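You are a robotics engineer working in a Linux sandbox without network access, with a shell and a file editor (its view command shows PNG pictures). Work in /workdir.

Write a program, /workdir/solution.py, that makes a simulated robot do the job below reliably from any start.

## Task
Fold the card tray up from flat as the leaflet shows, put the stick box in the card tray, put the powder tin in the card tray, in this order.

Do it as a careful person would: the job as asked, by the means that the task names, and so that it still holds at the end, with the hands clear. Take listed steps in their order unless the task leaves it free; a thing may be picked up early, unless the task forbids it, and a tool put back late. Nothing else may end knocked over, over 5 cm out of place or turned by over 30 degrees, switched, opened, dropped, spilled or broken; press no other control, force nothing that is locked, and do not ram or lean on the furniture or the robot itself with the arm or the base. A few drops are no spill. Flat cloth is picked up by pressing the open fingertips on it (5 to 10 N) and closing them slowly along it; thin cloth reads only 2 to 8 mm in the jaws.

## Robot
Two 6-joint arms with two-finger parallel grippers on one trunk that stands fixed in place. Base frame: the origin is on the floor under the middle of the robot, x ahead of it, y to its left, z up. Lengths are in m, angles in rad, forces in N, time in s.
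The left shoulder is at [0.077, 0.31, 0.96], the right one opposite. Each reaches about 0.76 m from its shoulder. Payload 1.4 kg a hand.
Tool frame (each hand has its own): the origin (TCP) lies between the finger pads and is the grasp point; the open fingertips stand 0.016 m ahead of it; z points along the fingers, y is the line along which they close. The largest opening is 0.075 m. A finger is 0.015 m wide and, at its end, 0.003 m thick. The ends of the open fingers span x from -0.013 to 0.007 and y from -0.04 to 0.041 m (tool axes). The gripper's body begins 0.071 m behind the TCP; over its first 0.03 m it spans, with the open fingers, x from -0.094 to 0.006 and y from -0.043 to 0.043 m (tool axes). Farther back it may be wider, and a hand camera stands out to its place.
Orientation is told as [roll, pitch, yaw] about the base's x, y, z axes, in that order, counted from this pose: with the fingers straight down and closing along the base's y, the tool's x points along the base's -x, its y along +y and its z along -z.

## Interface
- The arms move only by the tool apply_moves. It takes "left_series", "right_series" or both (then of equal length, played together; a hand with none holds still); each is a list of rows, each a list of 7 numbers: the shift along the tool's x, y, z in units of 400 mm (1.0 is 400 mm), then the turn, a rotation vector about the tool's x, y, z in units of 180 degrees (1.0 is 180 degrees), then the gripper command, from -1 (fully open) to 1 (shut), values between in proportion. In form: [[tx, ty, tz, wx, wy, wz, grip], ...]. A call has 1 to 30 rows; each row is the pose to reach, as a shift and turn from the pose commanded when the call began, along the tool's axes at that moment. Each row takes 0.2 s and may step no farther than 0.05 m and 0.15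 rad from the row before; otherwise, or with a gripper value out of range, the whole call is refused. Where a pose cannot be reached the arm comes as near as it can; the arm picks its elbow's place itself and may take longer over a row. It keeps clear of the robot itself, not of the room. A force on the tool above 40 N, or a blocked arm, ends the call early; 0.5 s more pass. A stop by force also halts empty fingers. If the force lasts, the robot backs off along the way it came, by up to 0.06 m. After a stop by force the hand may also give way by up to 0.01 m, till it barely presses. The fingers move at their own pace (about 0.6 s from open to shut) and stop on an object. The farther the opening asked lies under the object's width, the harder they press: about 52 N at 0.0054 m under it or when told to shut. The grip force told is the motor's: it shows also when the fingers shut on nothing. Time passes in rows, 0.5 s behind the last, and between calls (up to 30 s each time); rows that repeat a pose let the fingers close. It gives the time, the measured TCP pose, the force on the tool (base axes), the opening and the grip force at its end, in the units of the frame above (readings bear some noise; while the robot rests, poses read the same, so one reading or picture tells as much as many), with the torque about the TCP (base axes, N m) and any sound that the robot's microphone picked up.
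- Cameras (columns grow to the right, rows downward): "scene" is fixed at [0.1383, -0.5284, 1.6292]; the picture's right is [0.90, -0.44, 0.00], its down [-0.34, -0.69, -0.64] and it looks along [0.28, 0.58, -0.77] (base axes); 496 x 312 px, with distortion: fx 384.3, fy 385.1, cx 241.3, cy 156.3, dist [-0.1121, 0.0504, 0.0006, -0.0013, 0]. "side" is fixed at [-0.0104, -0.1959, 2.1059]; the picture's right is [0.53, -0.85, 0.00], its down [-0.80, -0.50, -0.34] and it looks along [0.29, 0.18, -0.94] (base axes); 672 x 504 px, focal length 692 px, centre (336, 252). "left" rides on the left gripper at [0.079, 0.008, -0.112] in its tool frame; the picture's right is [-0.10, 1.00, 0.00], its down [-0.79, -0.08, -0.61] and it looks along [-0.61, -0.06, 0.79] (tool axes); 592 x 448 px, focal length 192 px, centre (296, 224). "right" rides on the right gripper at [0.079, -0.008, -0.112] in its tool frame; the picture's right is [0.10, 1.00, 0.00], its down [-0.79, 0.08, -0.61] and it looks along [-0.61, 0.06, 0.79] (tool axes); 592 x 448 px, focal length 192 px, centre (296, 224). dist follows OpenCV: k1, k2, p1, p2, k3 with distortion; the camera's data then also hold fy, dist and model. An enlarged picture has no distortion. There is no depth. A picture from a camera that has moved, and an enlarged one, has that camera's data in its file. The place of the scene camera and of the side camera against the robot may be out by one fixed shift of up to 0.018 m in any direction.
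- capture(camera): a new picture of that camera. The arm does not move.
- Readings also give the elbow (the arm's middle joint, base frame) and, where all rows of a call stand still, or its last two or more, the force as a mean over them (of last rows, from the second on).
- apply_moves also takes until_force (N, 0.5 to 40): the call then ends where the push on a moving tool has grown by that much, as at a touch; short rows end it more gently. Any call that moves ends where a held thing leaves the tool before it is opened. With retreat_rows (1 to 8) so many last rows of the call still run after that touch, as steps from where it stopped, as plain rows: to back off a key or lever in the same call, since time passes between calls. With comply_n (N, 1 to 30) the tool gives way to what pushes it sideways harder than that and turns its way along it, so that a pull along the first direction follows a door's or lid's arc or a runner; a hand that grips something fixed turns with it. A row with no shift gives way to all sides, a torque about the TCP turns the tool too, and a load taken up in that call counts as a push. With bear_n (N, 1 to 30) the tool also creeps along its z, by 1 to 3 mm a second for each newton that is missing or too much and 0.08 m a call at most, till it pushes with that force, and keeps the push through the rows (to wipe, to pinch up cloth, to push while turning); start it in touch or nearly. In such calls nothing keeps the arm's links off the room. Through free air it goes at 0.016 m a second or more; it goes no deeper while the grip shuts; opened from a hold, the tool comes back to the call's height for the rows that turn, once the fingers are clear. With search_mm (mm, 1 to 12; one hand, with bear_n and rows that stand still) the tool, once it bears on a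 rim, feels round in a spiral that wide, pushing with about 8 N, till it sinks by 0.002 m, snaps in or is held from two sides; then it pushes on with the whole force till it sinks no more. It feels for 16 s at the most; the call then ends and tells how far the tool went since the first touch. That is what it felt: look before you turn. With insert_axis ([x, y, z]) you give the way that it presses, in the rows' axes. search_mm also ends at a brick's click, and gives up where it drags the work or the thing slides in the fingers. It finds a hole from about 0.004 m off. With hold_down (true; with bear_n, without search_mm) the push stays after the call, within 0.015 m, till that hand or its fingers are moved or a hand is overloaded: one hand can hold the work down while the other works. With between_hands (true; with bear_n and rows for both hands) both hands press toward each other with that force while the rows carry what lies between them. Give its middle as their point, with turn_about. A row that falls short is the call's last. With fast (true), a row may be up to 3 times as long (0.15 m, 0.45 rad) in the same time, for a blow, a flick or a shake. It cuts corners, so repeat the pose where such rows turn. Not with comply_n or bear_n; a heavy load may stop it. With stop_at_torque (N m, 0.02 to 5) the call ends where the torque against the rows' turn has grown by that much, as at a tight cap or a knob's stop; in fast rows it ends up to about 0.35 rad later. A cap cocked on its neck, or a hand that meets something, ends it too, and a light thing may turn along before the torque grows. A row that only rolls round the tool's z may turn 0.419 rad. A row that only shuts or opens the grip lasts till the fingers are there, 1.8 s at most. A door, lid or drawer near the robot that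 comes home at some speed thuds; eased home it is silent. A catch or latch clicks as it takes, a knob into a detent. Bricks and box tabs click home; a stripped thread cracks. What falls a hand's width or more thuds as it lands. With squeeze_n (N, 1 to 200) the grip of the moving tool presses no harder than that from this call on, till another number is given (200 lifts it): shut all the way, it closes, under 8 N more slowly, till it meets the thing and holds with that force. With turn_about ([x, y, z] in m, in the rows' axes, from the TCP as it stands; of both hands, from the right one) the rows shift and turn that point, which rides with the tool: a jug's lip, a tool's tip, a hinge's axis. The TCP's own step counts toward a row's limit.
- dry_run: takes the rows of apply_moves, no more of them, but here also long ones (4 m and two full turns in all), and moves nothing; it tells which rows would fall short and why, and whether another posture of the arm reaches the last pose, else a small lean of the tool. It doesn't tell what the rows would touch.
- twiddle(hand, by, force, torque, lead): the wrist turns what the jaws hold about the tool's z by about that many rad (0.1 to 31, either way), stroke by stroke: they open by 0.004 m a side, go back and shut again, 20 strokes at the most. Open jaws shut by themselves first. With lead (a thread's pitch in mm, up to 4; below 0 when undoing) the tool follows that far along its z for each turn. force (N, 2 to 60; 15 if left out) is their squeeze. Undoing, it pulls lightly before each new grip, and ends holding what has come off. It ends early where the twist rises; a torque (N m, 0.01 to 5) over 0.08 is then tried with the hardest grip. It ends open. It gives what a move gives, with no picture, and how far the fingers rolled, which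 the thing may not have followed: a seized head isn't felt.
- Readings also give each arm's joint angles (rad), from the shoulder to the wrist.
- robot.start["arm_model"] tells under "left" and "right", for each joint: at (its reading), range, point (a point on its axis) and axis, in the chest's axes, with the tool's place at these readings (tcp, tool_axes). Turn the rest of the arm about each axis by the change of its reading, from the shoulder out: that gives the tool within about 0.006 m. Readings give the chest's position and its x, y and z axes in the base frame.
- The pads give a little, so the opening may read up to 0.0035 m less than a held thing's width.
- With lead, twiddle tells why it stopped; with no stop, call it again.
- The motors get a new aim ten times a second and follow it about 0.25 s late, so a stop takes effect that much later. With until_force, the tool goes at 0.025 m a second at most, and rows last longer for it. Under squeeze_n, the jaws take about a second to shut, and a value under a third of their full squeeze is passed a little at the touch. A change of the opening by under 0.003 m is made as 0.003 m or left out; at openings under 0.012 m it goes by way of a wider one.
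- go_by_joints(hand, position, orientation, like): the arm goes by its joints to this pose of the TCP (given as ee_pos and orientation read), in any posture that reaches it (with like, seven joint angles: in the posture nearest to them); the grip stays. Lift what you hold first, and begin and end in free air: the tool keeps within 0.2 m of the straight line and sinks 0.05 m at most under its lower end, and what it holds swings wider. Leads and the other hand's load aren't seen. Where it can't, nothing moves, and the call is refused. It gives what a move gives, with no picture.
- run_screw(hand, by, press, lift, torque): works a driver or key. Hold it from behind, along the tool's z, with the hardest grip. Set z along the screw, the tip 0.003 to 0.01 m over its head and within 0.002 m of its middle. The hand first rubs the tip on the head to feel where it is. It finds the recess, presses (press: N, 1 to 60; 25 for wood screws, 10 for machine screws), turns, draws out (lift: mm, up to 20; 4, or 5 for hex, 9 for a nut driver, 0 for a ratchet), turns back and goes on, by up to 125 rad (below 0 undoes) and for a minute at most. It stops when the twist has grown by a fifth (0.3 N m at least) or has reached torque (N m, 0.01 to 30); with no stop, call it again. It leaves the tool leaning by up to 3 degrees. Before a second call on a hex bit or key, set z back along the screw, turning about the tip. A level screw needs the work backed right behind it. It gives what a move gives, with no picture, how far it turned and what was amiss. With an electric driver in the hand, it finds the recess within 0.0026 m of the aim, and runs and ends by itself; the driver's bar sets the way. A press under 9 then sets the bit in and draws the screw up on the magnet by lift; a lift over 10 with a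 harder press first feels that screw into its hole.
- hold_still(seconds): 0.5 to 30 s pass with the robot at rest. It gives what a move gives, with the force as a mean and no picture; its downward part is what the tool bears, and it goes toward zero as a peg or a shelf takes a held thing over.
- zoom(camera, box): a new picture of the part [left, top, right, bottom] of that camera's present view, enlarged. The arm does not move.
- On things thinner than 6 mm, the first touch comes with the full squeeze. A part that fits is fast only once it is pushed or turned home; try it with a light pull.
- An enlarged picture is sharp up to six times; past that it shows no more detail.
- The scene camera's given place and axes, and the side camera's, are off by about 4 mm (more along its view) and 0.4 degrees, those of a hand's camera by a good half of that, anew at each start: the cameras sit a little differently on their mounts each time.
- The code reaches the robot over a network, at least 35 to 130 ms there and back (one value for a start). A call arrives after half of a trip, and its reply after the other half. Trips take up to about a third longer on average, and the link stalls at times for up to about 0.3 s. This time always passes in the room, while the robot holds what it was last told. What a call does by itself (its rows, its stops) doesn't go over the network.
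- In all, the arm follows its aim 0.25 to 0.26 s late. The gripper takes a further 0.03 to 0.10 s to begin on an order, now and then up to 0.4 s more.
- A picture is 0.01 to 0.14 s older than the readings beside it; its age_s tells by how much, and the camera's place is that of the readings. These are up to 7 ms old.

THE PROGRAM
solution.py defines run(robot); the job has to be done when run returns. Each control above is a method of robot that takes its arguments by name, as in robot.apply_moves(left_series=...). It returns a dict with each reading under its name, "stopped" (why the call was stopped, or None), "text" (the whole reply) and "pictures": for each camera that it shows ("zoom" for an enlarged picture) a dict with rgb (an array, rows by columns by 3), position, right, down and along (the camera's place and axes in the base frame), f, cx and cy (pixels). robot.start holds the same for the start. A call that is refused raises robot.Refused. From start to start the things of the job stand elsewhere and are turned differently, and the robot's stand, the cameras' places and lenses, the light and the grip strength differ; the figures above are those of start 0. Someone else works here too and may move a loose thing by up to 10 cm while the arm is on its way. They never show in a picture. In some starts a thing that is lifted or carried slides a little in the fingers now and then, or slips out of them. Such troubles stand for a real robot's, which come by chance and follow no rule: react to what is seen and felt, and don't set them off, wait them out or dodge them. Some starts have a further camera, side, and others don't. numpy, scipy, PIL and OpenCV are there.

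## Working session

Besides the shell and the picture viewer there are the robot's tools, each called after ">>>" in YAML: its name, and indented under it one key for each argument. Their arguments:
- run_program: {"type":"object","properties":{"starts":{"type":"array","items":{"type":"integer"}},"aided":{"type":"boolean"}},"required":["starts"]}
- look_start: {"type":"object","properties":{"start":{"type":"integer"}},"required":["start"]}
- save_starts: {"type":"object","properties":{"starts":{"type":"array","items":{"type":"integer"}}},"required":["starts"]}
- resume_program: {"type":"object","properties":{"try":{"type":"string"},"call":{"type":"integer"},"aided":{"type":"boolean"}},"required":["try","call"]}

Start 0 reads:
time_s: 0.0
left_ee_pos: [0.2702, 0.4577, 0.9735]
left_orientation: [0.019, 0.007, 0.004]
left_force: [-0.3, 0.4, 0.8]
left_moment: [-0.01, 0.02, 0.01]
left_grip_width: 0.075
left_grip_force: 0.1
left_joint angles: [-0.545, 0.099, 0.0, 1.749, 1.29, 1.592, -0.541]
left_elbow: [0.0999, 0.3241, 1.223]
right_ee_pos: [0.2583, -0.4717, 1.0075]
right_orientation: [-0.005, -0.005, -0.005]
right_force: [-0.3, 0.4, -0.5]
right_moment: [0.03, -0.01, 0.0]
right_grip_width: 0.075
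right_grip_force: 0.1
right_joint angles: [-0.616, 0.094, 0.0, 1.618, 1.424, 1.573, -0.611]
right_elbow: [0.096, -0.326, 1.223]
chest position: [0.0001, -0.0, 0.96]
chest axes: [[1.0, -0.0003, 0.0], [0.0003, 1.0, 0.0], [0.0, 0.0, 1.0]]
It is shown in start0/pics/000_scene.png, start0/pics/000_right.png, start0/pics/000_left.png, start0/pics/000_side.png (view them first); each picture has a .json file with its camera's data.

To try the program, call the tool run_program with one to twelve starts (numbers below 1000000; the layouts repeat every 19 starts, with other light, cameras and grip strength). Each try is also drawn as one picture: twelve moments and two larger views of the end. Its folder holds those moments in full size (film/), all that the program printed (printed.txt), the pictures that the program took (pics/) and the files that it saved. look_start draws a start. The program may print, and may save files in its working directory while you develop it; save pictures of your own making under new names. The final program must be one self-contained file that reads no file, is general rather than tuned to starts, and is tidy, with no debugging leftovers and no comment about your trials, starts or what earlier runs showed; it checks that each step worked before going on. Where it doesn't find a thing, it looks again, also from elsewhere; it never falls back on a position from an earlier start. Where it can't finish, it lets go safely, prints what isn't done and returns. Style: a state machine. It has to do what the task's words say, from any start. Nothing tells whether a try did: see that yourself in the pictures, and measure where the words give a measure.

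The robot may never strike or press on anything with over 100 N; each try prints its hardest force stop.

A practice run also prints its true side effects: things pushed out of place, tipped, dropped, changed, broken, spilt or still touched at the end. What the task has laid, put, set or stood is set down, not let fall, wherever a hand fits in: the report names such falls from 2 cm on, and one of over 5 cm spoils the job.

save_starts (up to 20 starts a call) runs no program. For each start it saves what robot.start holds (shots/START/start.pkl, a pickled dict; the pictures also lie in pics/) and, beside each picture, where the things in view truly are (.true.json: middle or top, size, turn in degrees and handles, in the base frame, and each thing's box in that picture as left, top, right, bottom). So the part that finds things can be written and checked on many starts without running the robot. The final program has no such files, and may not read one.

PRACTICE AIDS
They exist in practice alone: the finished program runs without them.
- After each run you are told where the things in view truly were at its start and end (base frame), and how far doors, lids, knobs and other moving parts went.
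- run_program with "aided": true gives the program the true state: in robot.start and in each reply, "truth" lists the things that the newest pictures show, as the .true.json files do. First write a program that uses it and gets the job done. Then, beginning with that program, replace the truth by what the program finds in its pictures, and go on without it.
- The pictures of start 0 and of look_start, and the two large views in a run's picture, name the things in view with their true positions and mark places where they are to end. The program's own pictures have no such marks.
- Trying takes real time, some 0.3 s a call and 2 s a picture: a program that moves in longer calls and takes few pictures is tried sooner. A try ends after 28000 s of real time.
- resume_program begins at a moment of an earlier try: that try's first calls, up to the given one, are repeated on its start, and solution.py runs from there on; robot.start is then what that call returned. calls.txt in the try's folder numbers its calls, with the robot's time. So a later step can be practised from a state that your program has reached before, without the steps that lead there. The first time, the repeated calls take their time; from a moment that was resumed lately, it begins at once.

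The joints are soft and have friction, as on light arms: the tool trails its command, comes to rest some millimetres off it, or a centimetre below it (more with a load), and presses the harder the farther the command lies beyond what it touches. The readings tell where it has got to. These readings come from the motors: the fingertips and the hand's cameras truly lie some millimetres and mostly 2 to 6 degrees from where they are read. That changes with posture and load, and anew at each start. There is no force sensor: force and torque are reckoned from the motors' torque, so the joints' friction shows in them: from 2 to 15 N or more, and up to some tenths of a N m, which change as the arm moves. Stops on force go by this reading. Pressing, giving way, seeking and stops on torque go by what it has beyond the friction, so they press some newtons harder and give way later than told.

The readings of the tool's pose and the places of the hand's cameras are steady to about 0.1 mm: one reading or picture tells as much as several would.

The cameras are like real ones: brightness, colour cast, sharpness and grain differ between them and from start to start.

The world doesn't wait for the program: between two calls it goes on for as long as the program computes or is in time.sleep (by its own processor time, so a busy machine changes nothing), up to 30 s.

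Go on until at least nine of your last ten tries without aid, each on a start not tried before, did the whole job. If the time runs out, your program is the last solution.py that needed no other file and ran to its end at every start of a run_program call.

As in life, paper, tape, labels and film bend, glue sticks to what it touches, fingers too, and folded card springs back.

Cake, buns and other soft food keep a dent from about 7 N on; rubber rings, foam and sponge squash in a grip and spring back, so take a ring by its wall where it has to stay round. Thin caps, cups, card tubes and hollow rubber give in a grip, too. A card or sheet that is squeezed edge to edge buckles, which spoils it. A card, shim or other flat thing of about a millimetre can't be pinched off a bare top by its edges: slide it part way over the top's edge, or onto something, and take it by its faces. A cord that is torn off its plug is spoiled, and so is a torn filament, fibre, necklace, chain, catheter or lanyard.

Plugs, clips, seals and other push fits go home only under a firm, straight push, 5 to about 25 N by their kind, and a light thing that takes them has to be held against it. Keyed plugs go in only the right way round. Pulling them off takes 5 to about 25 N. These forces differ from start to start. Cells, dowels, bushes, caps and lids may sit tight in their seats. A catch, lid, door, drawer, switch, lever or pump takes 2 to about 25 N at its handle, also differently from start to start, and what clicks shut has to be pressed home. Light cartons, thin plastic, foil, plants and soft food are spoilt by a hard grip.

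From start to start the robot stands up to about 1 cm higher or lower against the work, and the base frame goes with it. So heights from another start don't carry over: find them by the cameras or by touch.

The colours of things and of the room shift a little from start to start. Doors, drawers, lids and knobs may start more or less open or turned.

```bash
cd /workdir; ls -laR . | head -50; for f in start0/pics/*.json; do echo $f; cat $f; echo; done; nproc; free -g; python3 -V
```

```text
.:
total 16
drwxr-xr-x  4 agent agent 4096 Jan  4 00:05 .
drwxr-xr-x 22 root  root  4096 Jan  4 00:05 ..
drwxr-xr-x  2 agent agent 4096 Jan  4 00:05 pics
drwxr-xr-x  3 agent agent 4096 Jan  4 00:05 start0

./pics:
total 8
drwxr-xr-x 2 agent agent 4096 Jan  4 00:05 .
drwxr-xr-x 4 agent agent 4096 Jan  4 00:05 ..

./start0:
total 12
drwxr-xr-x 3 agent agent 4096 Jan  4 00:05 .
drwxr-xr-x 4 agent agent 4096 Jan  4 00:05 ..
drwxr-xr-x 2 agent agent 4096 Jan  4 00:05 pics

./start0/pics:
total 1464
drwxr-xr-x 2 agent agent   4096 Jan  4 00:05 .
drwxr-xr-x 3 agent agent   4096 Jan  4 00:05 ..
-rw-r--r-- 1 agent agent    197 Jan  1  1970 000_left.json
-rw-r--r-- 1 agent agent 359031 Jan  1  1970 000_left.png
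-rw-r--r-- 1 agent agent    200 Jan  1  1970 000_right.json
-rw-r--r-- 1 agent agent 336350 Jan  1  1970 000_right.png
-rw-r--r-- 1 agent agent    278 Jan  1  1970 000_scene.json
-rw-r--r-- 1 agent agent 244931 Jan  1  1970 000_scene.png
-rw-r--r-- 1 agent agent    200 Jan  1  1970 000_side.json
-rw-r--r-- 1 agent agent 525265 Jan  1  1970 000_side.png
start0/pics/000_left.json
{"position": [0.1914, 0.4629, 1.0855], "right": [0.094, 0.9954, 0.0183], "down": [0.7914, -0.0858, 0.6054], "along": [0.6041, -0.0425, -0.7958], "f": 192.1, "cx": 296.0, "cy": 224.0, "age_s": 0.05}
start0/pics/000_right.json
{"position": [0.1794, -0.4782, 1.1186], "right": [-0.0927, 0.9957, -0.0069], "down": [0.7845, 0.0774, 0.6153], "along": [0.6132, 0.0516, -0.7883], "f": 192.1, "cx": 296.0, "cy": 224.0, "age_s": 0.024}
start0/pics/000_scene.json
{"position": [0.1383, -0.5284, 1.6292], "right": [0.8973, -0.4414, 0.0], "down": [-0.3381, -0.6875, -0.6427], "along": [0.2836, 0.5767, -0.7661], "f": 384.3, "cx": 241.3, "cy": 156.3, "fy": 385.1, "dist": [-0.1121, 0.0504, 0.0006, -0.0013, 0], "model": "radial", "age_s": 0.076}
start0/pics/000_side.json
{"position": [-0.0104, -0.1959, 2.1059], "right": [0.5272, -0.8497, 0.0], "down": [-0.7995, -0.4961, -0.3387], "along": [0.2878, 0.1786, -0.9409], "f": 692.4, "cx": 336.0, "cy": 252.0, "age_s": 0.113}
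2
               total        used        free      shared  buff/cache   available
Mem:               3           0           3           0           0           3
Swap:              0           0           0
Python 3.13.15
```

View /workdir/start0/pics/000_scene.png

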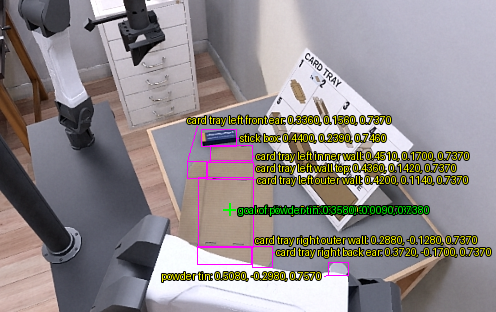

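View /workdir/start0/pics/000_right.png

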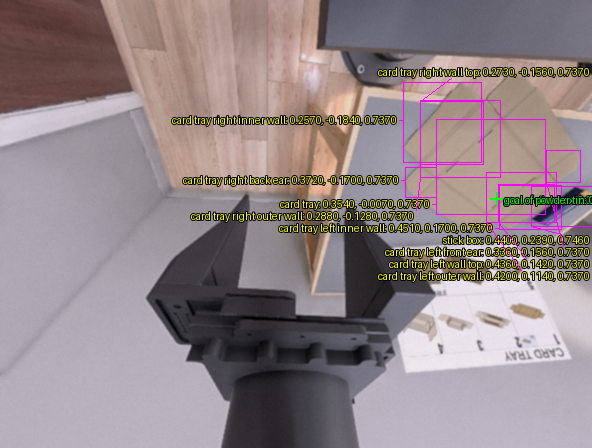

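View /workdir/start0/pics/000_left.png

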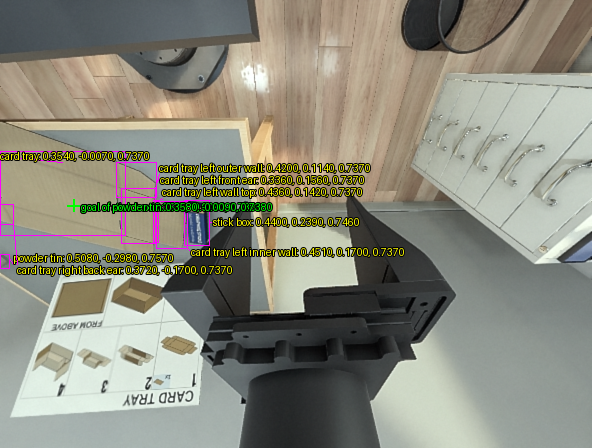

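View /workdir/start0/pics/000_side.png

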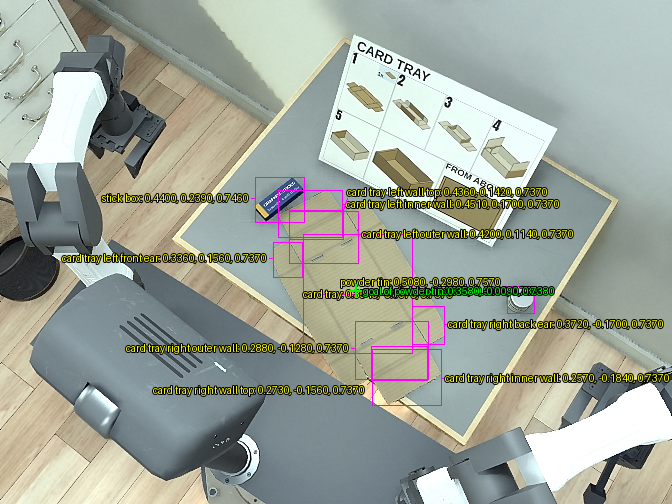

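>>> save_starts:
  starts: [0,1,2,3,4,5,6,7,8,9,10,11,12,13,14,15,16,17,18]

```text
shots/0: start.pkl, pics/000_scene.true.json, pics/000_right.true.json, pics/000_left.true.json, pics/000_side.true.json
shots/1: start.pkl, pics/000_scene.true.json, pics/000_right.true.json, pics/000_left.true.json, pics/000_side.true.json
shots/2: start.pkl, pics/000_scene.true.json, pics/000_right.true.json, pics/000_left.true.json, pics/000_side.true.json
shots/3: start.pkl, pics/000_scene.true.json, pics/000_right.true.json, pics/000_left.true.json, pics/000_side.true.json
shots/4: start.pkl, pics/000_scene.true.json, pics/000_right.true.json, pics/000_left.true.json, pics/000_side.true.json
shots/5: start.pkl, pics/000_scene.true.json, pics/000_right.true.json, pics/000_left.true.json, pics/000_side.true.json
shots/6: start.pkl, pics/000_scene.true.json, pics/000_right.true.json, pics/000_left.true.json, pics/000_side.true.json
shots/7: start.pkl, pics/000_scene.true.json, pics/000_right.true.json, pics/000_left.true.json, pics/000_side.true.json
shots/8: start.pkl, pics/000_scene.true.json, pics/000_right.true.json, pics/000_left.true.json, pics/000_side.true.json
shots/9: start.pkl, pics/000_scene.true.json, pics/000_right.true.json, pics/000_left.true.json, pics/000_side.true.json
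shots/10: start.pkl, pics/000_scene.true.json, pics/000_right.true.json, pics/000_left.true.json, pics/000_side.true.json
shots/11: start.pkl, pics/000_scene.true.json, pics/000_right.true.json, pics/000_left.true.json, pics/000_side.true.json
shots/12: start.pkl, pics/000_scene.true.json, pics/000_right.true.json, pics/000_left.true.json, pics/000_side.true.json
shots/13: start.pkl, pics/000_scene.true.json, pics/000_right.true.json, pics/000_left.true.json, pics/000_side.true.json
shots/14: start.pkl, pics/000_scene.true.json, pics/000_right.true.json, pics/000_left.true.json, pics/000_side.true.json
shots/15: start.pkl, pics/000_scene.true.json, pics/000_right.true.json, pics/000_left.true.json, pics/000_side.true.json
shots/16: start.pkl, pics/000_scene.true.json, pics/000_right.true.json, pics/000_left.true.json, pics/000_side.true.json
shots/17: start.pkl, pics/000_scene.true.json, pics/000_right.true.json, pics/000_left.true.json, pics/000_side.true.json
shots/18: start.pkl, pics/000_scene.true.json, pics/000_right.true.json, pics/000_left.true.json, pics/000_side.true.json
```

```bash
cd /workdir; ls; ls -R shots | head -40; cat shots/0/pics/*side*.true.json
```

```text
pics
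shots
start0
shots:
0
1
10
11
12
13
14
15
16
17
18
2
3
4
5
6
7
8
9

shots/0:
pics
start.pkl

shots/0/pics:
000_left.json
000_left.png
000_left.true.json
000_right.json
000_right.png
000_right.true.json
000_scene.json
000_scene.png
000_scene.true.json
000_side.json
000_side.png
000_side.true.json

shots/1:
{"time_s": 0.0, "things": [{"name": "card tray", "centre": [0.354, -0.007, 0.737], "size": [0.216, 0.133, 0.003], "yaw": -119.0, "tilt": 0, "foot_top_z": [0.735, 0.738], "box": [303, 234, 412, 353]}, {"name": "stick box", "centre": [0.44, 0.239, 0.746], "size": [0.105, 0.036, 0.022], "yaw": -17.0, "tilt": 0, "foot_top_z": [0.735, 0.757], "box": [255, 177, 304, 222]}, {"name": "card tray inside", "top": [0.358, -0.009, 0.738], "size": [0.172, 0.106], "yaw": -119.0}, {"name": "powder tin", "centre": [0.508, -0.298, 0.757], "size": [0.044, 0.044, 0.044], "yaw": -16.0, "tilt": 0, "foot_top_z": [0.735, 0.779], "box": [507, 286, 534, 313]}, {"name": "card tray right inner wall", "centre": [0.257, -0.184, 0.737], "handles": [[0.247, -0.202, 0.737]], "moves": "turns", "axis": [-0.88, 0.48, 0.0], "pivot": [0.271, -0.159, 0.737], "now": 0.0, "shut_open": [90.0, 0.0], "box": [372, 349, 441, 405]}, {"name": "card tray left front ear", "centre": [0.336, 0.156, 0.737], "handles": [[0.352, 0.176, 0.737]], "moves": "turns", "axis": [0.88, -0.48, 0.0], "pivot": [0.32, 0.131, 0.737], "now": 0.0, "shut_open": [90.0, 0.0], "box": [273, 242, 302, 277]}, {"name": "card tray right wall top", "centre": [0.273, -0.156, 0.737], "moves": "turns", "axis": [-0.88, 0.48, 0.0], "pivot": [0.274, -0.153, 0.737], "now": 0.0, "shut_open": [90.0, 0.0], "box": [371, 346, 427, 380]}, {"name": "card tray right back ear", "centre": [0.372, -0.17, 0.737], "handles": [[0.357, -0.19, 0.737]], "moves": "turns", "axis":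 [-0.88, 0.48, 0.0], "pivot": [0.388, -0.145, 0.737], "now": 0.0, "shut_open": [90.0, 0.0], "box": [412, 306, 444, 344]}, {"name": "card tray left inner wall", "centre": [0.451, 0.17, 0.737], "handles": [[0.461, 0.188, 0.737]], "moves": "turns", "axis": [0.88, -0.48, 0.0], "pivot": [0.437, 0.145, 0.737], "now": 0.0, "shut_open": [90.0, 0.0], "box": [278, 190, 342, 237]}, {"name": "card tray left wall top", "centre": [0.436, 0.142, 0.737], "moves": "turns", "axis": [0.88, -0.48, 0.0], "pivot": [0.434, 0.139, 0.737], "now": 0.0, "shut_open": [90.0, 0.0], "box": [289, 210, 343, 239]}, {"name": "card tray right outer wall", "centre": [0.288, -0.128, 0.737], "moves": "turns", "axis": [-0.88, 0.48, 0.0], "pivot": [0.302, -0.102, 0.737], "now": 0.0, "shut_open": [90.0, 0.0], "box": [355, 321, 428, 379]}, {"name": "card tray left outer wall", "centre": [0.42, 0.114, 0.737], "moves": "turns", "axis": [0.88, -0.48, 0.0], "pivot": [0.406, 0.088, 0.737], "now": 0.0, "shut_open": [90.0, 0.0], "box": [289, 211, 358, 263]}]}
```

```bash
cd /workdir; cat > /tmp/a.py <<'E'
import json,glob,pickle
for s in range(19):
    th={}
    for f in glob.glob(f'shots/{s}/pics/*.true.json'):
        for t in json.load(open(f))['things']:
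            th[t['name']]=t
    print('== start',s, len(th))
    for n in ['card tray','card tray inside','stick box','powder tin']:
        if n in th:
            t=dict(th[n]); t.pop('box',0); print('  ',t)
    print('   others', [n for n in th if n not in ['card tray','card tray inside','stick box','powder tin'] and not n.startswith('card tray')])
d=pickle.load(open('shots/0/start.pkl','rb'))
for k,v in d.items():
    if k!='pictures': print(k,v)
print({k:{a:(b.shape if a=='rgb' else b) for a,b in v.items()} for k,v in d['pictures'].items()})
E
python3 /tmp/a.py
```

```text
== start 0 12
   {'name': 'card tray', 'centre': [0.354, -0.007, 0.737], 'size': [0.216, 0.133, 0.003], 'yaw': -119.0, 'tilt': 0, 'foot_top_z': [0.735, 0.738]}
   {'name': 'card tray inside', 'top': [0.358, -0.009, 0.738], 'size': [0.172, 0.106], 'yaw': -119.0}
   {'name': 'stick box', 'centre': [0.44, 0.239, 0.746], 'size': [0.105, 0.036, 0.022], 'yaw': -17.0, 'tilt': 0, 'foot_top_z': [0.735, 0.757]}
   {'name': 'powder tin', 'centre': [0.508, -0.298, 0.757], 'size': [0.044, 0.044, 0.044], 'yaw': -16.0, 'tilt': 0, 'foot_top_z': [0.735, 0.779]}
   others []
== start 1 16
   {'name': 'card tray', 'centre': [0.328, 0.004, 0.75], 'size': [0.216, 0.133, 0.003], 'yaw': -53.0, 'tilt': 0, 'foot_top_z': [0.749, 0.752]}
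   {'name': 'card tray inside', 'top': [0.331, 0.007, 0.752], 'size': [0.172, 0.106], 'yaw': -53.0}
   {'name': 'stick box', 'centre': [0.454, 0.35, 0.76], 'size': [0.105, 0.036, 0.022], 'yaw': -176.0, 'tilt': 0, 'foot_top_z': [0.749, 0.771]}
   {'name': 'powder tin', 'centre': [0.493, -0.265, 0.771], 'size': [0.044, 0.044, 0.044], 'yaw': -172.0, 'tilt': 0, 'foot_top_z': [0.749, 0.793]}
   others ['leaflet']
== start 2 16
   {'name': 'card tray', 'centre': [0.306, -0.031, 0.739], 'size': [0.216, 0.133, 0.003], 'yaw': 88.0, 'tilt': 0, 'foot_top_z': [0.737, 0.74]}
   {'name': 'card tray inside', 'top': [0.302, -0.031, 0.74], 'size': [0.172, 0.106], 'yaw': 88.0}
   {'name': 'stick box', 'centre': [0.438, 0.179, 0.748], 'size': [0.105, 0.036, 0.022], 'yaw': -53.0, 'tilt': 0, 'foot_top_z': [0.737, 0.759]}
   {'name': 'powder tin', 'centre': [0.386, -0.413, 0.759], 'size': [0.044, 0.044, 0.044], 'yaw': 52.0, 'tilt': 0, 'foot_top_z': [0.737, 0.781]}
   others ['leaflet']
== start 3 16
   {'name': 'card tray', 'centre': [0.46, 0.101, 0.74], 'size': [0.216, 0.133, 0.003], 'yaw': 109.0, 'tilt': 0, 'foot_top_z': [0.738, 0.741]}
   {'name': 'card tray inside', 'top': [0.457, 0.1, 0.741], 'size': [0.172, 0.106], 'yaw': 109.0}
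   {'name': 'stick box', 'centre': [0.355, 0.411, 0.749], 'size': [0.105, 0.036, 0.022], 'yaw': 151.0, 'tilt': 0, 'foot_top_z': [0.738, 0.76]}
   {'name': 'powder tin', 'centre': [0.58, -0.146, 0.76], 'size': [0.044, 0.044, 0.044], 'yaw': 63.0, 'tilt': 0, 'foot_top_z': [0.738, 0.782]}
   others ['leaflet']
== start 4 16
   {'name': 'card tray', 'centre': [0.451, 0.072, 0.751], 'size': [0.216, 0.133, 0.003], 'yaw': -66.0, 'tilt': 0, 'foot_top_z': [0.75, 0.753]}
   {'name': 'card tray inside', 'top': [0.454, 0.074, 0.753], 'size': [0.172, 0.106], 'yaw': -66.0}
   {'name': 'stick box', 'centre': [0.415, 0.39, 0.761], 'size': [0.105, 0.036, 0.022], 'yaw': 8.0, 'tilt': 0, 'foot_top_z': [0.75, 0.772]}
   {'name': 'powder tin', 'centre': [0.582, -0.193, 0.772], 'size': [0.044, 0.044, 0.044], 'yaw': 118.0, 'tilt': 0, 'foot_top_z': [0.75, 0.794]}
   others []
== start 5 16
   {'name': 'card tray', 'centre': [0.373, -0.013, 0.735], 'size': [0.216, 0.133, 0.003], 'yaw': -64.0, 'tilt': 0, 'foot_top_z': [0.733, 0.736]}
   {'name': 'card tray inside', 'top': [0.376, -0.011, 0.736], 'size': [0.172, 0.106], 'yaw': -64.0}
   {'name': 'stick box', 'centre': [0.359, 0.296, 0.744], 'size': [0.105, 0.036, 0.022], 'yaw': 16.0, 'tilt': 0, 'foot_top_z': [0.733, 0.755]}
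   {'name': 'powder tin', 'centre': [0.518, -0.302, 0.755], 'size': [0.044, 0.044, 0.044], 'yaw': -42.0, 'tilt': 0, 'foot_top_z': [0.733, 0.777]}
   others ['leaflet']
== start 6 14
   {'name': 'card tray', 'centre': [0.492, 0.069, 0.735], 'size': [0.216, 0.133, 0.003], 'yaw': -60.0, 'tilt': 0, 'foot_top_z': [0.733, 0.736]}
   {'name': 'card tray inside', 'top': [0.495, 0.071, 0.736], 'size': [0.172, 0.106], 'yaw': -60.0}
   {'name': 'stick box', 'centre': [0.353, 0.342, 0.744], 'size': [0.105, 0.036, 0.022], 'yaw': 81.0, 'tilt': 0, 'foot_top_z': [0.733, 0.755]}
   {'name': 'powder tin', 'centre': [0.71, -0.207, 0.755], 'size': [0.044, 0.044, 0.044], 'yaw': -148.0, 'tilt': 0, 'foot_top_z': [0.733, 0.777]}
   others []
== start 7 10
   {'name': 'card tray', 'centre': [0.443, 0.148, 0.744], 'size': [0.216, 0.133, 0.003], 'yaw': -69.0, 'tilt': 0, 'foot_top_z': [0.742, 0.745]}
   {'name': 'card tray inside', 'top': [0.447, 0.149, 0.745], 'size': [0.172, 0.106], 'yaw': -69.0}
   {'name': 'stick box', 'centre': [0.489, 0.469, 0.753], 'size': [0.105, 0.036, 0.022], 'yaw': 175.0, 'tilt': 0, 'foot_top_z': [0.742, 0.764]}
   {'name': 'powder tin', 'centre': [0.569, -0.133, 0.764], 'size': [0.044, 0.044, 0.044], 'yaw': -174.0, 'tilt': 0, 'foot_top_z': [0.742, 0.786]}
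   others []
== start 8 16
   {'name': 'card tray', 'centre': [0.491, -0.033, 0.741], 'size': [0.216, 0.133, 0.003], 'yaw': 119.0, 'tilt': 0, 'foot_top_z': [0.739, 0.742]}
   {'name': 'card tray inside', 'top': [0.488, -0.035, 0.742], 'size': [0.172, 0.106], 'yaw': 119.0}
   {'name': 'stick box', 'centre': [0.406, 0.322, 0.75], 'size': [0.105, 0.036, 0.022], 'yaw': 176.0, 'tilt': 0, 'foot_top_z': [0.739, 0.761]}
   {'name': 'powder tin', 'centre': [0.455, -0.26, 0.761], 'size': [0.044, 0.044, 0.044], 'yaw': -155.0, 'tilt': 0, 'foot_top_z': [0.739, 0.783]}
   others []
== start 9 9
   {'name': 'card tray', 'centre': [0.477, -0.064, 0.748], 'size': [0.216, 0.133, 0.003], 'yaw': -70.0, 'tilt': 0, 'foot_top_z': [0.746, 0.749]}
   {'name': 'card tray inside', 'top': [0.481, -0.062, 0.749], 'size': [0.172, 0.106], 'yaw': -70.0}
   {'name': 'stick box', 'centre': [0.708, 0.13, 0.757], 'size': [0.105, 0.036, 0.022], 'yaw': -93.0, 'tilt': 0, 'foot_top_z': [0.746, 0.768]}
   {'name': 'powder tin', 'centre': [0.517, -0.414, 0.768], 'size': [0.044, 0.044, 0.044], 'yaw': -40.0, 'tilt': 0, 'foot_top_z': [0.746, 0.79]}
   others []
== start 10 16
   {'name': 'card tray', 'centre': [0.303, 0.166, 0.742], 'size': [0.216, 0.133, 0.003], 'yaw': -59.0, 'tilt': 0, 'foot_top_z': [0.74, 0.743]}
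   {'name': 'card tray inside', 'top': [0.306, 0.168, 0.743], 'size': [0.172, 0.106], 'yaw': -59.0}
   {'name': 'stick box', 'centre': [0.424, 0.426, 0.751], 'size': [0.105, 0.036, 0.022], 'yaw': 142.0, 'tilt': 0, 'foot_top_z': [0.74, 0.762]}
   {'name': 'powder tin', 'centre': [0.46, -0.131, 0.762], 'size': [0.044, 0.044, 0.044], 'yaw': 161.0, 'tilt': 0, 'foot_top_z': [0.74, 0.784]}
   others ['leaflet']
== start 11 5
   {'name': 'card tray', 'centre': [0.622, 0.02, 0.738], 'size': [0.216, 0.133, 0.003], 'yaw': -61.0, 'tilt': 0, 'foot_top_z': [0.736, 0.739]}
   {'name': 'card tray inside', 'top': [0.625, 0.022, 0.739], 'size': [0.172, 0.106], 'yaw': -61.0}
   {'name': 'stick box', 'centre': [0.436, 0.301, 0.747], 'size': [0.105, 0.036, 0.022], 'yaw': -29.0, 'tilt': 0, 'foot_top_z': [0.736, 0.758]}
   {'name': 'powder tin', 'centre': [0.626, -0.22, 0.758], 'size': [0.044, 0.044, 0.044], 'yaw': 163.0, 'tilt': 0, 'foot_top_z': [0.736, 0.78]}
   others []
== start 12 16
   {'name': 'card tray', 'centre': [0.294, 0.113, 0.747], 'size': [0.216, 0.133, 0.003], 'yaw': -55.0, 'tilt': 0, 'foot_top_z': [0.745, 0.748]}
   {'name': 'card tray inside', 'top': [0.297, 0.115, 0.748], 'size': [0.172, 0.106], 'yaw': -55.0}
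   {'name': 'stick box', 'centre': [0.324, 0.418, 0.756], 'size': [0.105, 0.036, 0.022], 'yaw': -138.0, 'tilt': 0, 'foot_top_z': [0.745, 0.767]}
   {'name': 'powder tin', 'centre': [0.503, -0.17, 0.767], 'size': [0.044, 0.044, 0.044], 'yaw': -44.0, 'tilt': 0, 'foot_top_z': [0.745, 0.789]}
   others []
== start 13 16
   {'name': 'card tray', 'centre': [0.448, -0.073, 0.738], 'size': [0.216, 0.133, 0.003], 'yaw': 77.0, 'tilt': 0, 'foot_top_z': [0.737, 0.74]}
   {'name': 'card tray inside', 'top': [0.445, -0.072, 0.74], 'size': [0.172, 0.106], 'yaw': 77.0}
   {'name': 'stick box', 'centre': [0.435, 0.258, 0.748], 'size': [0.105, 0.036, 0.022], 'yaw': 64.0, 'tilt': 0, 'foot_top_z': [0.737, 0.759]}
   {'name': 'powder tin', 'centre': [0.358, -0.329, 0.759], 'size': [0.044, 0.044, 0.044], 'yaw': 178.0, 'tilt': 0, 'foot_top_z': [0.737, 0.781]}
   others []
== start 14 8
   {'name': 'card tray', 'centre': [0.484, 0.021, 0.735], 'size': [0.216, 0.133, 0.003], 'yaw': -111.0, 'tilt': 0, 'foot_top_z': [0.733, 0.736]}
   {'name': 'card tray inside', 'top': [0.487, 0.02, 0.736], 'size': [0.172, 0.106], 'yaw': -111.0}
   {'name': 'stick box', 'centre': [0.627, 0.289, 0.744], 'size': [0.105, 0.036, 0.022], 'yaw': 117.0, 'tilt': 0, 'foot_top_z': [0.733, 0.755]}
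   {'name': 'powder tin', 'centre': [0.521, -0.287, 0.755], 'size': [0.044, 0.044, 0.044], 'yaw': 59.0, 'tilt': 0, 'foot_top_z': [0.733, 0.777]}
   others []
== start 15 16
   {'name': 'card tray', 'centre': [0.5, -0.036, 0.739], 'size': [0.216, 0.133, 0.003], 'yaw': 75.0, 'tilt': 0, 'foot_top_z': [0.737, 0.74]}
   {'name': 'card tray inside', 'top': [0.496, -0.035, 0.74], 'size': [0.172, 0.106], 'yaw': 75.0}
   {'name': 'stick box', 'centre': [0.578, 0.269, 0.748], 'size': [0.105, 0.036, 0.022], 'yaw': 160.0, 'tilt': 0, 'foot_top_z': [0.737, 0.759]}
   {'name': 'powder tin', 'centre': [0.489, -0.307, 0.759], 'size': [0.044, 0.044, 0.044], 'yaw': 102.0, 'tilt': 0, 'foot_top_z': [0.737, 0.781]}
   others []
== start 16 16
   {'name': 'card tray', 'centre': [0.376, 0.059, 0.743], 'size': [0.216, 0.133, 0.003], 'yaw': -70.0, 'tilt': 0, 'foot_top_z': [0.742, 0.745]}
   {'name': 'card tray inside', 'top': [0.379, 0.06, 0.745], 'size': [0.172, 0.106], 'yaw': -70.0}
   {'name': 'stick box', 'centre': [0.294, 0.352, 0.753], 'size': [0.105, 0.036, 0.022], 'yaw': 146.0, 'tilt': 0, 'foot_top_z': [0.742, 0.764]}
   {'name': 'powder tin', 'centre': [0.504, -0.207, 0.764], 'size': [0.044, 0.044, 0.044], 'yaw': -92.0, 'tilt': 0, 'foot_top_z': [0.742, 0.786]}
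   others ['leaflet']
== start 17 16
   {'name': 'card tray', 'centre': [0.314, -0.12, 0.738], 'size': [0.216, 0.133, 0.003], 'yaw': 104.0, 'tilt': 0, 'foot_top_z': [0.736, 0.739]}
   {'name': 'card tray inside', 'top': [0.31, -0.121, 0.739], 'size': [0.172, 0.106], 'yaw': 104.0}
   {'name': 'stick box', 'centre': [0.356, 0.235, 0.747], 'size': [0.105, 0.036, 0.022], 'yaw': -49.0, 'tilt': 0, 'foot_top_z': [0.736, 0.758]}
   {'name': 'powder tin', 'centre': [0.527, -0.254, 0.758], 'size': [0.044, 0.044, 0.044], 'yaw': 135.0, 'tilt': 0, 'foot_top_z': [0.736, 0.78]}
   others []
== start 18 9
   {'name': 'card tray', 'centre': [0.442, -0.017, 0.736], 'size': [0.216, 0.133, 0.003], 'yaw': -120.0, 'tilt': 0, 'foot_top_z': [0.734, 0.737]}
   {'name': 'card tray inside', 'top': [0.445, -0.019, 0.737], 'size': [0.172, 0.106], 'yaw': -120.0}
   {'name': 'stick box', 'centre': [0.51, 0.29, 0.745], 'size': [0.105, 0.036, 0.022], 'yaw': 17.0, 'tilt': 0, 'foot_top_z': [0.734, 0.756]}
   {'name': 'powder tin', 'centre': [0.518, -0.286, 0.756], 'size': [0.044, 0.044, 0.044], 'yaw': 52.0, 'tilt': 0, 'foot_top_z': [0.734, 0.778]}
   others []
stopped None
text time_s: 0.0
left_ee_pos: [0.2702, 0.4577, 0.9735]
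left_orientation: [0.019, 0.007, 0.004]
left_force: [-0.3, 0.4, 0.8]
left_moment: [-0.01, 0.02, 0.01]
left_grip_width: 0.075
left_grip_force: 0.1
left_joint angles: [-0.545, 0.099, 0.0, 1.749, 1.29, 1.592, -0.541]
left_elbow: [0.0999, 0.3241, 1.223]
right_ee_pos: [0.2583, -0.4717, 1.0075]
right_orientation: [-0.005, -0.005, -0.005]
right_force: [-0.3, 0.4, -0.5]
right_moment: [0.03, -0.01, 0.0]
right_grip_width: 0.075
right_grip_force: 0.1
right_joint angles: [-0.616, 0.094, 0.0, 1.618, 1.424, 1.573, -0.611]
right_elbow: [0.096, -0.326, 1.223]
chest position: [0.0001, -0.0, 0.96]
chest axes: [[1.0, -0.0003, 0.0], [0.0003, 1.0, 0.0], [0.0, 0.0, 1.0]]
time_s 0.0
left_ee_pos [0.2702, 0.4577, 0.9735]
left_orientation [0.019, 0.007, 0.004]
left_force [-0.3, 0.4, 0.8]
left_moment [-0.01, 0.02, 0.01]
left_grip_width 0.075
left_grip_force 0.1
left_joint angles [-0.545, 0.099, 0.0, 1.749, 1.29, 1.592, -0.541]
left_elbow [0.0999, 0.3241, 1.223]
right_ee_pos [0.2583, -0.4717, 1.0075]
right_orientation [-0.005, -0.005, -0.005]
right_force [-0.3, 0.4, -0.5]
right_moment [0.03, -0.01, 0.0]
right_grip_width 0.075
right_grip_force 0.1
right_joint angles [-0.616, 0.094, 0.0, 1.618, 1.424, 1.573, -0.611]
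right_elbow [0.096, -0.326, 1.223]
chest position [0.0001, -0.0, 0.96]
chest axes [[1.0, -0.0003, 0.0], [0.0003, 1.0, 0.0], [0.0, 0.0, 1.0]]
arm_model {'left': {'at': [-0.54472, 0.10001, 0.0, 1.74812, 1.28945, 1.59139, -0.5414], 'range': [[-2.58309, 3.01942], [-1.53589, 2.05949], [0.0, 0.0], [0.03491, 3.05433], [-1.53589, 1.53589], [0.03491, 3.10669], [-2.05949, 2.05949]], 'point': [[0.06, 0.3, -0.0409], [0.0771, 0.3103, 0.0], [0.0771, 0.3103, 0.0], [0.0997, 0.324, 0.2627], [0.3153, 0.4546, 0.2533], [0.3493, 0.4752, 0.1795], [0.3152, 0.4555, 0.144]], 'axis': [[0.0, 0.0, -1.0], [-0.5181, 0.8553, 0.0], [0.0, 0.0, 0.0], [-0.5181, 0.8553, 0.0], [-0.5181, 0.8553, 0.0], [0.8553, 0.5181, 0.004], [0.0073, -0.0197, 0.9998]], 'slides': [False, False, False, False, False, False, False], 'tcp': [0.2703, 0.4579, 0.0134], 'tool_axes': [[-1.0, -0.0034, 0.0072], [-0.0033, 0.9998, 0.0198], [-0.0073, 0.0197, -0.9998]]}, 'right': {'at': [-0.6154, 0.09355, 0.0, 1.6174, 1.42367, 1.57307, -0.61087], 'range': [[-2.58309, 3.01942], [-1.53589, 2.05949], [0.0, 0.0], [0.03491, 3.05433], [-1.53589, 1.53589], [0.03491, 3.10669], [-2.05949, 2.05949]], 'point': [[0.06, -0.3, -0.0409], [0.0763, -0.3115, 0.0], [0.0763, -0.3115, 0.0], [0.0965, -0.3258, 0.2628], [0.3014, -0.4707, 0.288], [0.3341, -0.4938, 0.2143], [0.302, -0.4712, 0.1787]], 'axis': [[0.0, 0.0, 1.0], [0.5773, 0.8165, 0.0], [0.0, 0.0, 0.0], [0.5773, 0.8165, 0.0], [0.5773, 0.8165, 0.0], [-0.8165, 0.5773, -0.007], [0.0044, -0.0059, -1.0]], 'slides': [False, False, False, False, False, False, False], 'tcp': [0.2585, -0.4717, 0.0475], 'tool_axes': [[-1.0, 0.0046, -0.0045], [0.0047, 1.0, -0.0058], [0.0044, -0.0059, -1.0]]}}
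{'scene': {'position': array([ 0.1383, -0.5284,  1.6292]), 'right': array([ 0.8973, -0.4414,  0.    ]), 'down': array([-0.3381, -0.6875, -0.6427]), 'along': array([ 0.2836,  0.5767, -0.7661]), 'f': 384.3, 'cx': 241.3, 'cy': 156.3, 'fy': 385.1, 'dist': array([-0.1121,  0.0504,  0.0006, -0.0013,  0.    ]), 'model': 'radial', 'age_s': 0.076, 'rgb': (312, 496, 3)}, 'right': {'position': array([ 0.1794, -0.4782,  1.1186]), 'right': array([-0.0927,  0.9957, -0.0069]), 'down': array([0.7845, 0.0774, 0.6153]), 'along': array([ 0.6132,  0.0516, -0.7883]), 'f': 192.1, 'cx': 296.0, 'cy': 224.0, 'age_s': 0.024, 'rgb': (448, 592, 3)}, 'left': {'position': array([0.1914, 0.4629, 1.0855]), 'right': array([0.094 , 0.9954, 0.0183]), 'down': array([ 0.7914, -0.0858,  0.6054]), 'along': array([ 0.6041, -0.0425, -0.7958]), 'f': 192.1, 'cx': 296.0, 'cy': 224.0, 'age_s': 0.05, 'rgb': (448, 592, 3)}, 'side': {'position': array([-0.0104, -0.1959,  2.1059]), 'right': array([ 0.5272, -0.8497,  0.    ]), 'down': array([-0.7995, -0.4961, -0.3387]), 'along': array([ 0.2878,  0.1786, -0.9409]), 'f': 692.4, 'cx': 336.0, 'cy': 252.0, 'age_s': 0.113, 'rgb': (504, 672, 3)}}
```

View /workdir/shots/0/pics/000_side.png

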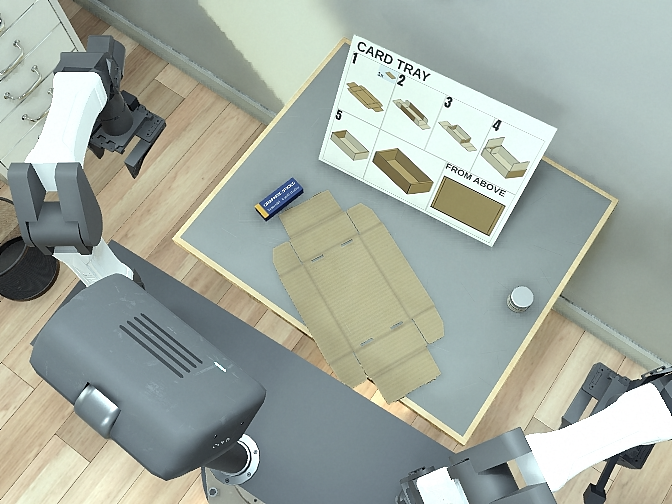

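```bash
cd /workdir; cat > /tmp/a.py <<'E'
import json,glob,pickle
from PIL import Image, ImageDraw
import os
for cam,cols in (('side',3),('scene',4)):
    ims=[]
    for s in range(19):
        p=f'shots/{s}/pics/000_{cam}.png'
        if os.path.exists(p):
            im=Image.open(p).convert('RGB'); ImageDraw.Draw(im).text((5,5),str(s),fill=(255,0,0)); ims.append(im); print(s,cam,im.size)
    w=max(i.size[0] for i in ims);h=max(i.size[1] for i in ims)
    per=9 if cam=='side' else 20
    for k in range(0,len(ims),per):
        sub=ims[k:k+per]
        M=Image.new('RGB',(w*cols,h*((len(sub)+cols-1)//cols)))
        for i,im in enumerate(sub): M.paste(im,((i%cols)*w,(i//cols)*h))
        M.save(f'/tmp/m_{cam}_{k}.png')
for s in (1,2):
    th={}
    for f in glob.glob(f'shots/{s}/pics/*.true.json'):
        for t in json.load(open(f))['things']:
            th[t['name']]=t
    for n in sorted(th): 
        t=th[n]; t.pop('box',0); print(t)
E
python3 /tmp/a.py
```

```text
0 side (672, 504)
1 side (672, 504)
2 side (672, 504)
3 side (672, 504)
4 side (672, 504)
5 side (672, 504)
6 side (672, 504)
7 side (672, 504)
8 side (672, 504)
9 side (672, 504)
10 side (672, 504)
11 side (672, 504)
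12 side (672, 504)
13 side (672, 504)
14 side (672, 504)
15 side (672, 504)
16 side (672, 504)
17 side (672, 504)
18 side (672, 504)
0 scene (496, 312)
1 scene (496, 312)
2 scene (496, 312)
3 scene (496, 312)
4 scene (496, 312)
5 scene (496, 312)
6 scene (496, 312)
7 scene (496, 312)
8 scene (496, 312)
9 scene (496, 312)
10 scene (496, 312)
11 scene (496, 312)
12 scene (496, 312)
13 scene (496, 312)
14 scene (496, 312)
15 scene (496, 312)
16 scene (496, 312)
17 scene (496, 312)
18 scene (496, 312)
{'name': 'card tray', 'centre': [0.328, 0.004, 0.75], 'size': [0.216, 0.133, 0.003], 'yaw': -53.0, 'tilt': 0, 'foot_top_z': [0.749, 0.752]}
{'name': 'card tray back wall', 'centre': [0.405, 0.061, 0.75], 'moves': 'turns', 'axis': [0.6, -0.8, 0.0], 'pivot': [0.381, 0.044, 0.75], 'now': 0.0, 'shut_open': [90.0, 0.0]}
{'name': 'card tray front wall', 'centre': [0.251, -0.053, 0.75], 'moves': 'turns', 'axis': [-0.6, 0.8, 0.0], 'pivot': [0.274, -0.035, 0.75], 'now': 0.0, 'shut_open': [90.0, 0.0]}
{'name': 'card tray inside', 'top': [0.331, 0.007, 0.752], 'size': [0.172, 0.106], 'yaw': -53.0}
{'name': 'card tray left back ear', 'centre': [0.323, 0.169, 0.75], 'handles': [[0.305, 0.186, 0.75]], 'moves': 'turns', 'axis': [0.8, 0.6, 0.0], 'pivot': [0.343, 0.146, 0.75], 'now': 0.0, 'shut_open': [90.0, 0.0]}
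{'name': 'card tray left front ear', 'centre': [0.172, 0.056, 0.75], 'handles': [[0.16, 0.079, 0.75]], 'moves': 'turns', 'axis': [0.8, 0.6, 0.0], 'pivot': [0.188, 0.031, 0.75], 'now': 0.0, 'shut_open': [90.0, 0.0]}
{'name': 'card tray left outer wall', 'centre': [0.246, 0.115, 0.75], 'moves': 'turns', 'axis': [0.8, 0.6, 0.0], 'pivot': [0.263, 0.091, 0.75], 'now': 0.0, 'shut_open': [90.0, 0.0]}
{'name': 'card tray left wall top', 'centre': [0.227, 0.141, 0.75], 'moves': 'turns', 'axis': [0.8, 0.6, 0.0], 'pivot': [0.229, 0.138, 0.75], 'now': 0.0, 'shut_open': [90.0, 0.0]}
{'name': 'card tray right back ear', 'centre': [0.484, -0.048, 0.75], 'handles': [[0.495, -0.07, 0.75]], 'moves': 'turns', 'axis': [-0.8, -0.6, 0.0], 'pivot': [0.467, -0.023, 0.75], 'now': 0.0, 'shut_open': [90.0, 0.0]}
{'name': 'card tray right front ear', 'centre': [0.332, -0.16, 0.75], 'handles': [[0.35, -0.177, 0.75]], 'moves': 'turns', 'axis': [-0.8, -0.6, 0.0], 'pivot': [0.313, -0.137, 0.75], 'now': 0.0, 'shut_open': [90.0, 0.0]}
{'name': 'card tray right inner wall', 'centre': [0.448, -0.158, 0.75], 'handles': [[0.46, -0.174, 0.75]], 'moves': 'turns', 'axis': [-0.8, -0.6, 0.0], 'pivot': [0.431, -0.135, 0.75], 'now': 0.0, 'shut_open': [90.0, 0.0]}
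{'name': 'card tray right outer wall', 'centre': [0.41, -0.106, 0.75], 'moves': 'turns', 'axis': [-0.8, -0.6, 0.0], 'pivot': [0.392, -0.083, 0.75], 'now': 0.0, 'shut_open': [90.0, 0.0]}
{'name': 'card tray right wall top', 'centre': [0.429, -0.132, 0.75], 'moves': 'turns', 'axis': [-0.8, -0.6, 0.0], 'pivot': [0.427, -0.129, 0.75], 'now': 0.0, 'shut_open': [90.0, 0.0]}
{'name': 'leaflet', 'centre': [0.624, -0.028, 0.881], 'size': [0.42, 0.193, 0.265], 'yaw': -88.0, 'tilt': 0, 'foot_top_z': [0.749, 1.014]}
{'name': 'powder tin', 'centre': [0.493, -0.265, 0.771], 'size': [0.044, 0.044, 0.044], 'yaw': -172.0, 'tilt': 0, 'foot_top_z': [0.749, 0.793]}
{'name': 'stick box', 'centre': [0.454, 0.35, 0.76], 'size': [0.105, 0.036, 0.022], 'yaw': -176.0, 'tilt': 0, 'foot_top_z': [0.749, 0.771]}
{'name': 'card tray', 'centre': [0.306, -0.031, 0.739], 'size': [0.216, 0.133, 0.003], 'yaw': 88.0, 'tilt': 0, 'foot_top_z': [0.737, 0.74]}
{'name': 'card tray back wall', 'centre': [0.211, -0.028, 0.739], 'moves': 'turns', 'axis': [0.04, 1.0, 0.0], 'pivot': [0.24, -0.029, 0.739], 'now': 0.0, 'shut_open': [90.0, 0.0]}
{'name': 'card tray front wall', 'centre': [0.402, -0.035, 0.739], 'moves': 'turns', 'axis': [-0.04, -1.0, 0.0], 'pivot': [0.373, -0.034, 0.739], 'now': 0.0, 'shut_open': [90.0, 0.0]}
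{'name': 'card tray inside', 'top': [0.302, -0.031, 0.74], 'size': [0.172, 0.106], 'yaw': 88.0}
{'name': 'card tray left back ear', 'centre': [0.207, -0.162, 0.739], 'handles': [[0.21, -0.187, 0.739]], 'moves': 'turns', 'axis': [-1.0, 0.04, 0.0], 'pivot': [0.206, -0.132, 0.739], 'now': 0.0, 'shut_open': [90.0, 0.0]}
{'name': 'card tray left front ear', 'centre': [0.395, -0.17, 0.739], 'handles': [[0.39, -0.194, 0.739]], 'moves': 'turns', 'axis': [-1.0, 0.04, 0.0], 'pivot': [0.398, -0.14, 0.739], 'now': 0.0, 'shut_open': [90.0, 0.0]}
{'name': 'card tray left inner wall', 'centre': [0.298, -0.233, 0.739], 'handles': [[0.298, -0.254, 0.739]], 'moves': 'turns', 'axis': [-1.0, 0.04, 0.0], 'pivot': [0.3, -0.204, 0.739], 'now': 0.0, 'shut_open': [90.0, 0.0]}
{'name': 'card tray left outer wall', 'centre': [0.301, -0.169, 0.739], 'moves': 'turns', 'axis': [-1.0, 0.04, 0.0], 'pivot': [0.302, -0.14, 0.739], 'now': 0.0, 'shut_open': [90.0, 0.0]}
{'name': 'card tray left wall top', 'centre': [0.3, -0.201, 0.739], 'moves': 'turns', 'axis': [-1.0, 0.04, 0.0], 'pivot': [0.3, -0.198, 0.739], 'now': 0.0, 'shut_open': [90.0, 0.0]}
{'name': 'card tray right back ear', 'centre': [0.217, 0.107, 0.739], 'handles': [[0.222, 0.131, 0.739]], 'moves': 'turns', 'axis': [1.0, -0.04, 0.0], 'pivot': [0.214, 0.077, 0.739], 'now': 0.0, 'shut_open': [90.0, 0.0]}
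{'name': 'card tray right inner wall', 'centre': [0.314, 0.17, 0.739], 'handles': [[0.315, 0.191, 0.739]], 'moves': 'turns', 'axis': [1.0, -0.04, 0.0], 'pivot': [0.313, 0.142, 0.739], 'now': 0.0, 'shut_open': [90.0, 0.0]}
{'name': 'card tray right outer wall', 'centre': [0.312, 0.106, 0.739], 'moves': 'turns', 'axis': [1.0, -0.04, 0.0], 'pivot': [0.311, 0.077, 0.739], 'now': 0.0, 'shut_open': [90.0, 0.0]}
{'name': 'card tray right wall top', 'centre': [0.313, 0.138, 0.739], 'moves': 'turns', 'axis': [1.0, -0.04, 0.0], 'pivot': [0.313, 0.135, 0.739], 'now': 0.0, 'shut_open': [90.0, 0.0]}
{'name': 'leaflet', 'centre': [0.614, -0.071, 0.87], 'size': [0.42, 0.193, 0.265], 'yaw': -98.0, 'tilt': 0, 'foot_top_z': [0.737, 1.003]}
{'name': 'powder tin', 'centre': [0.386, -0.413, 0.759], 'size': [0.044, 0.044, 0.044], 'yaw': 52.0, 'tilt': 0, 'foot_top_z': [0.737, 0.781]}
{'name': 'stick box', 'centre': [0.438, 0.179, 0.748], 'size': [0.105, 0.036, 0.022], 'yaw': -53.0, 'tilt': 0, 'foot_top_z': [0.737, 0.759]}
```

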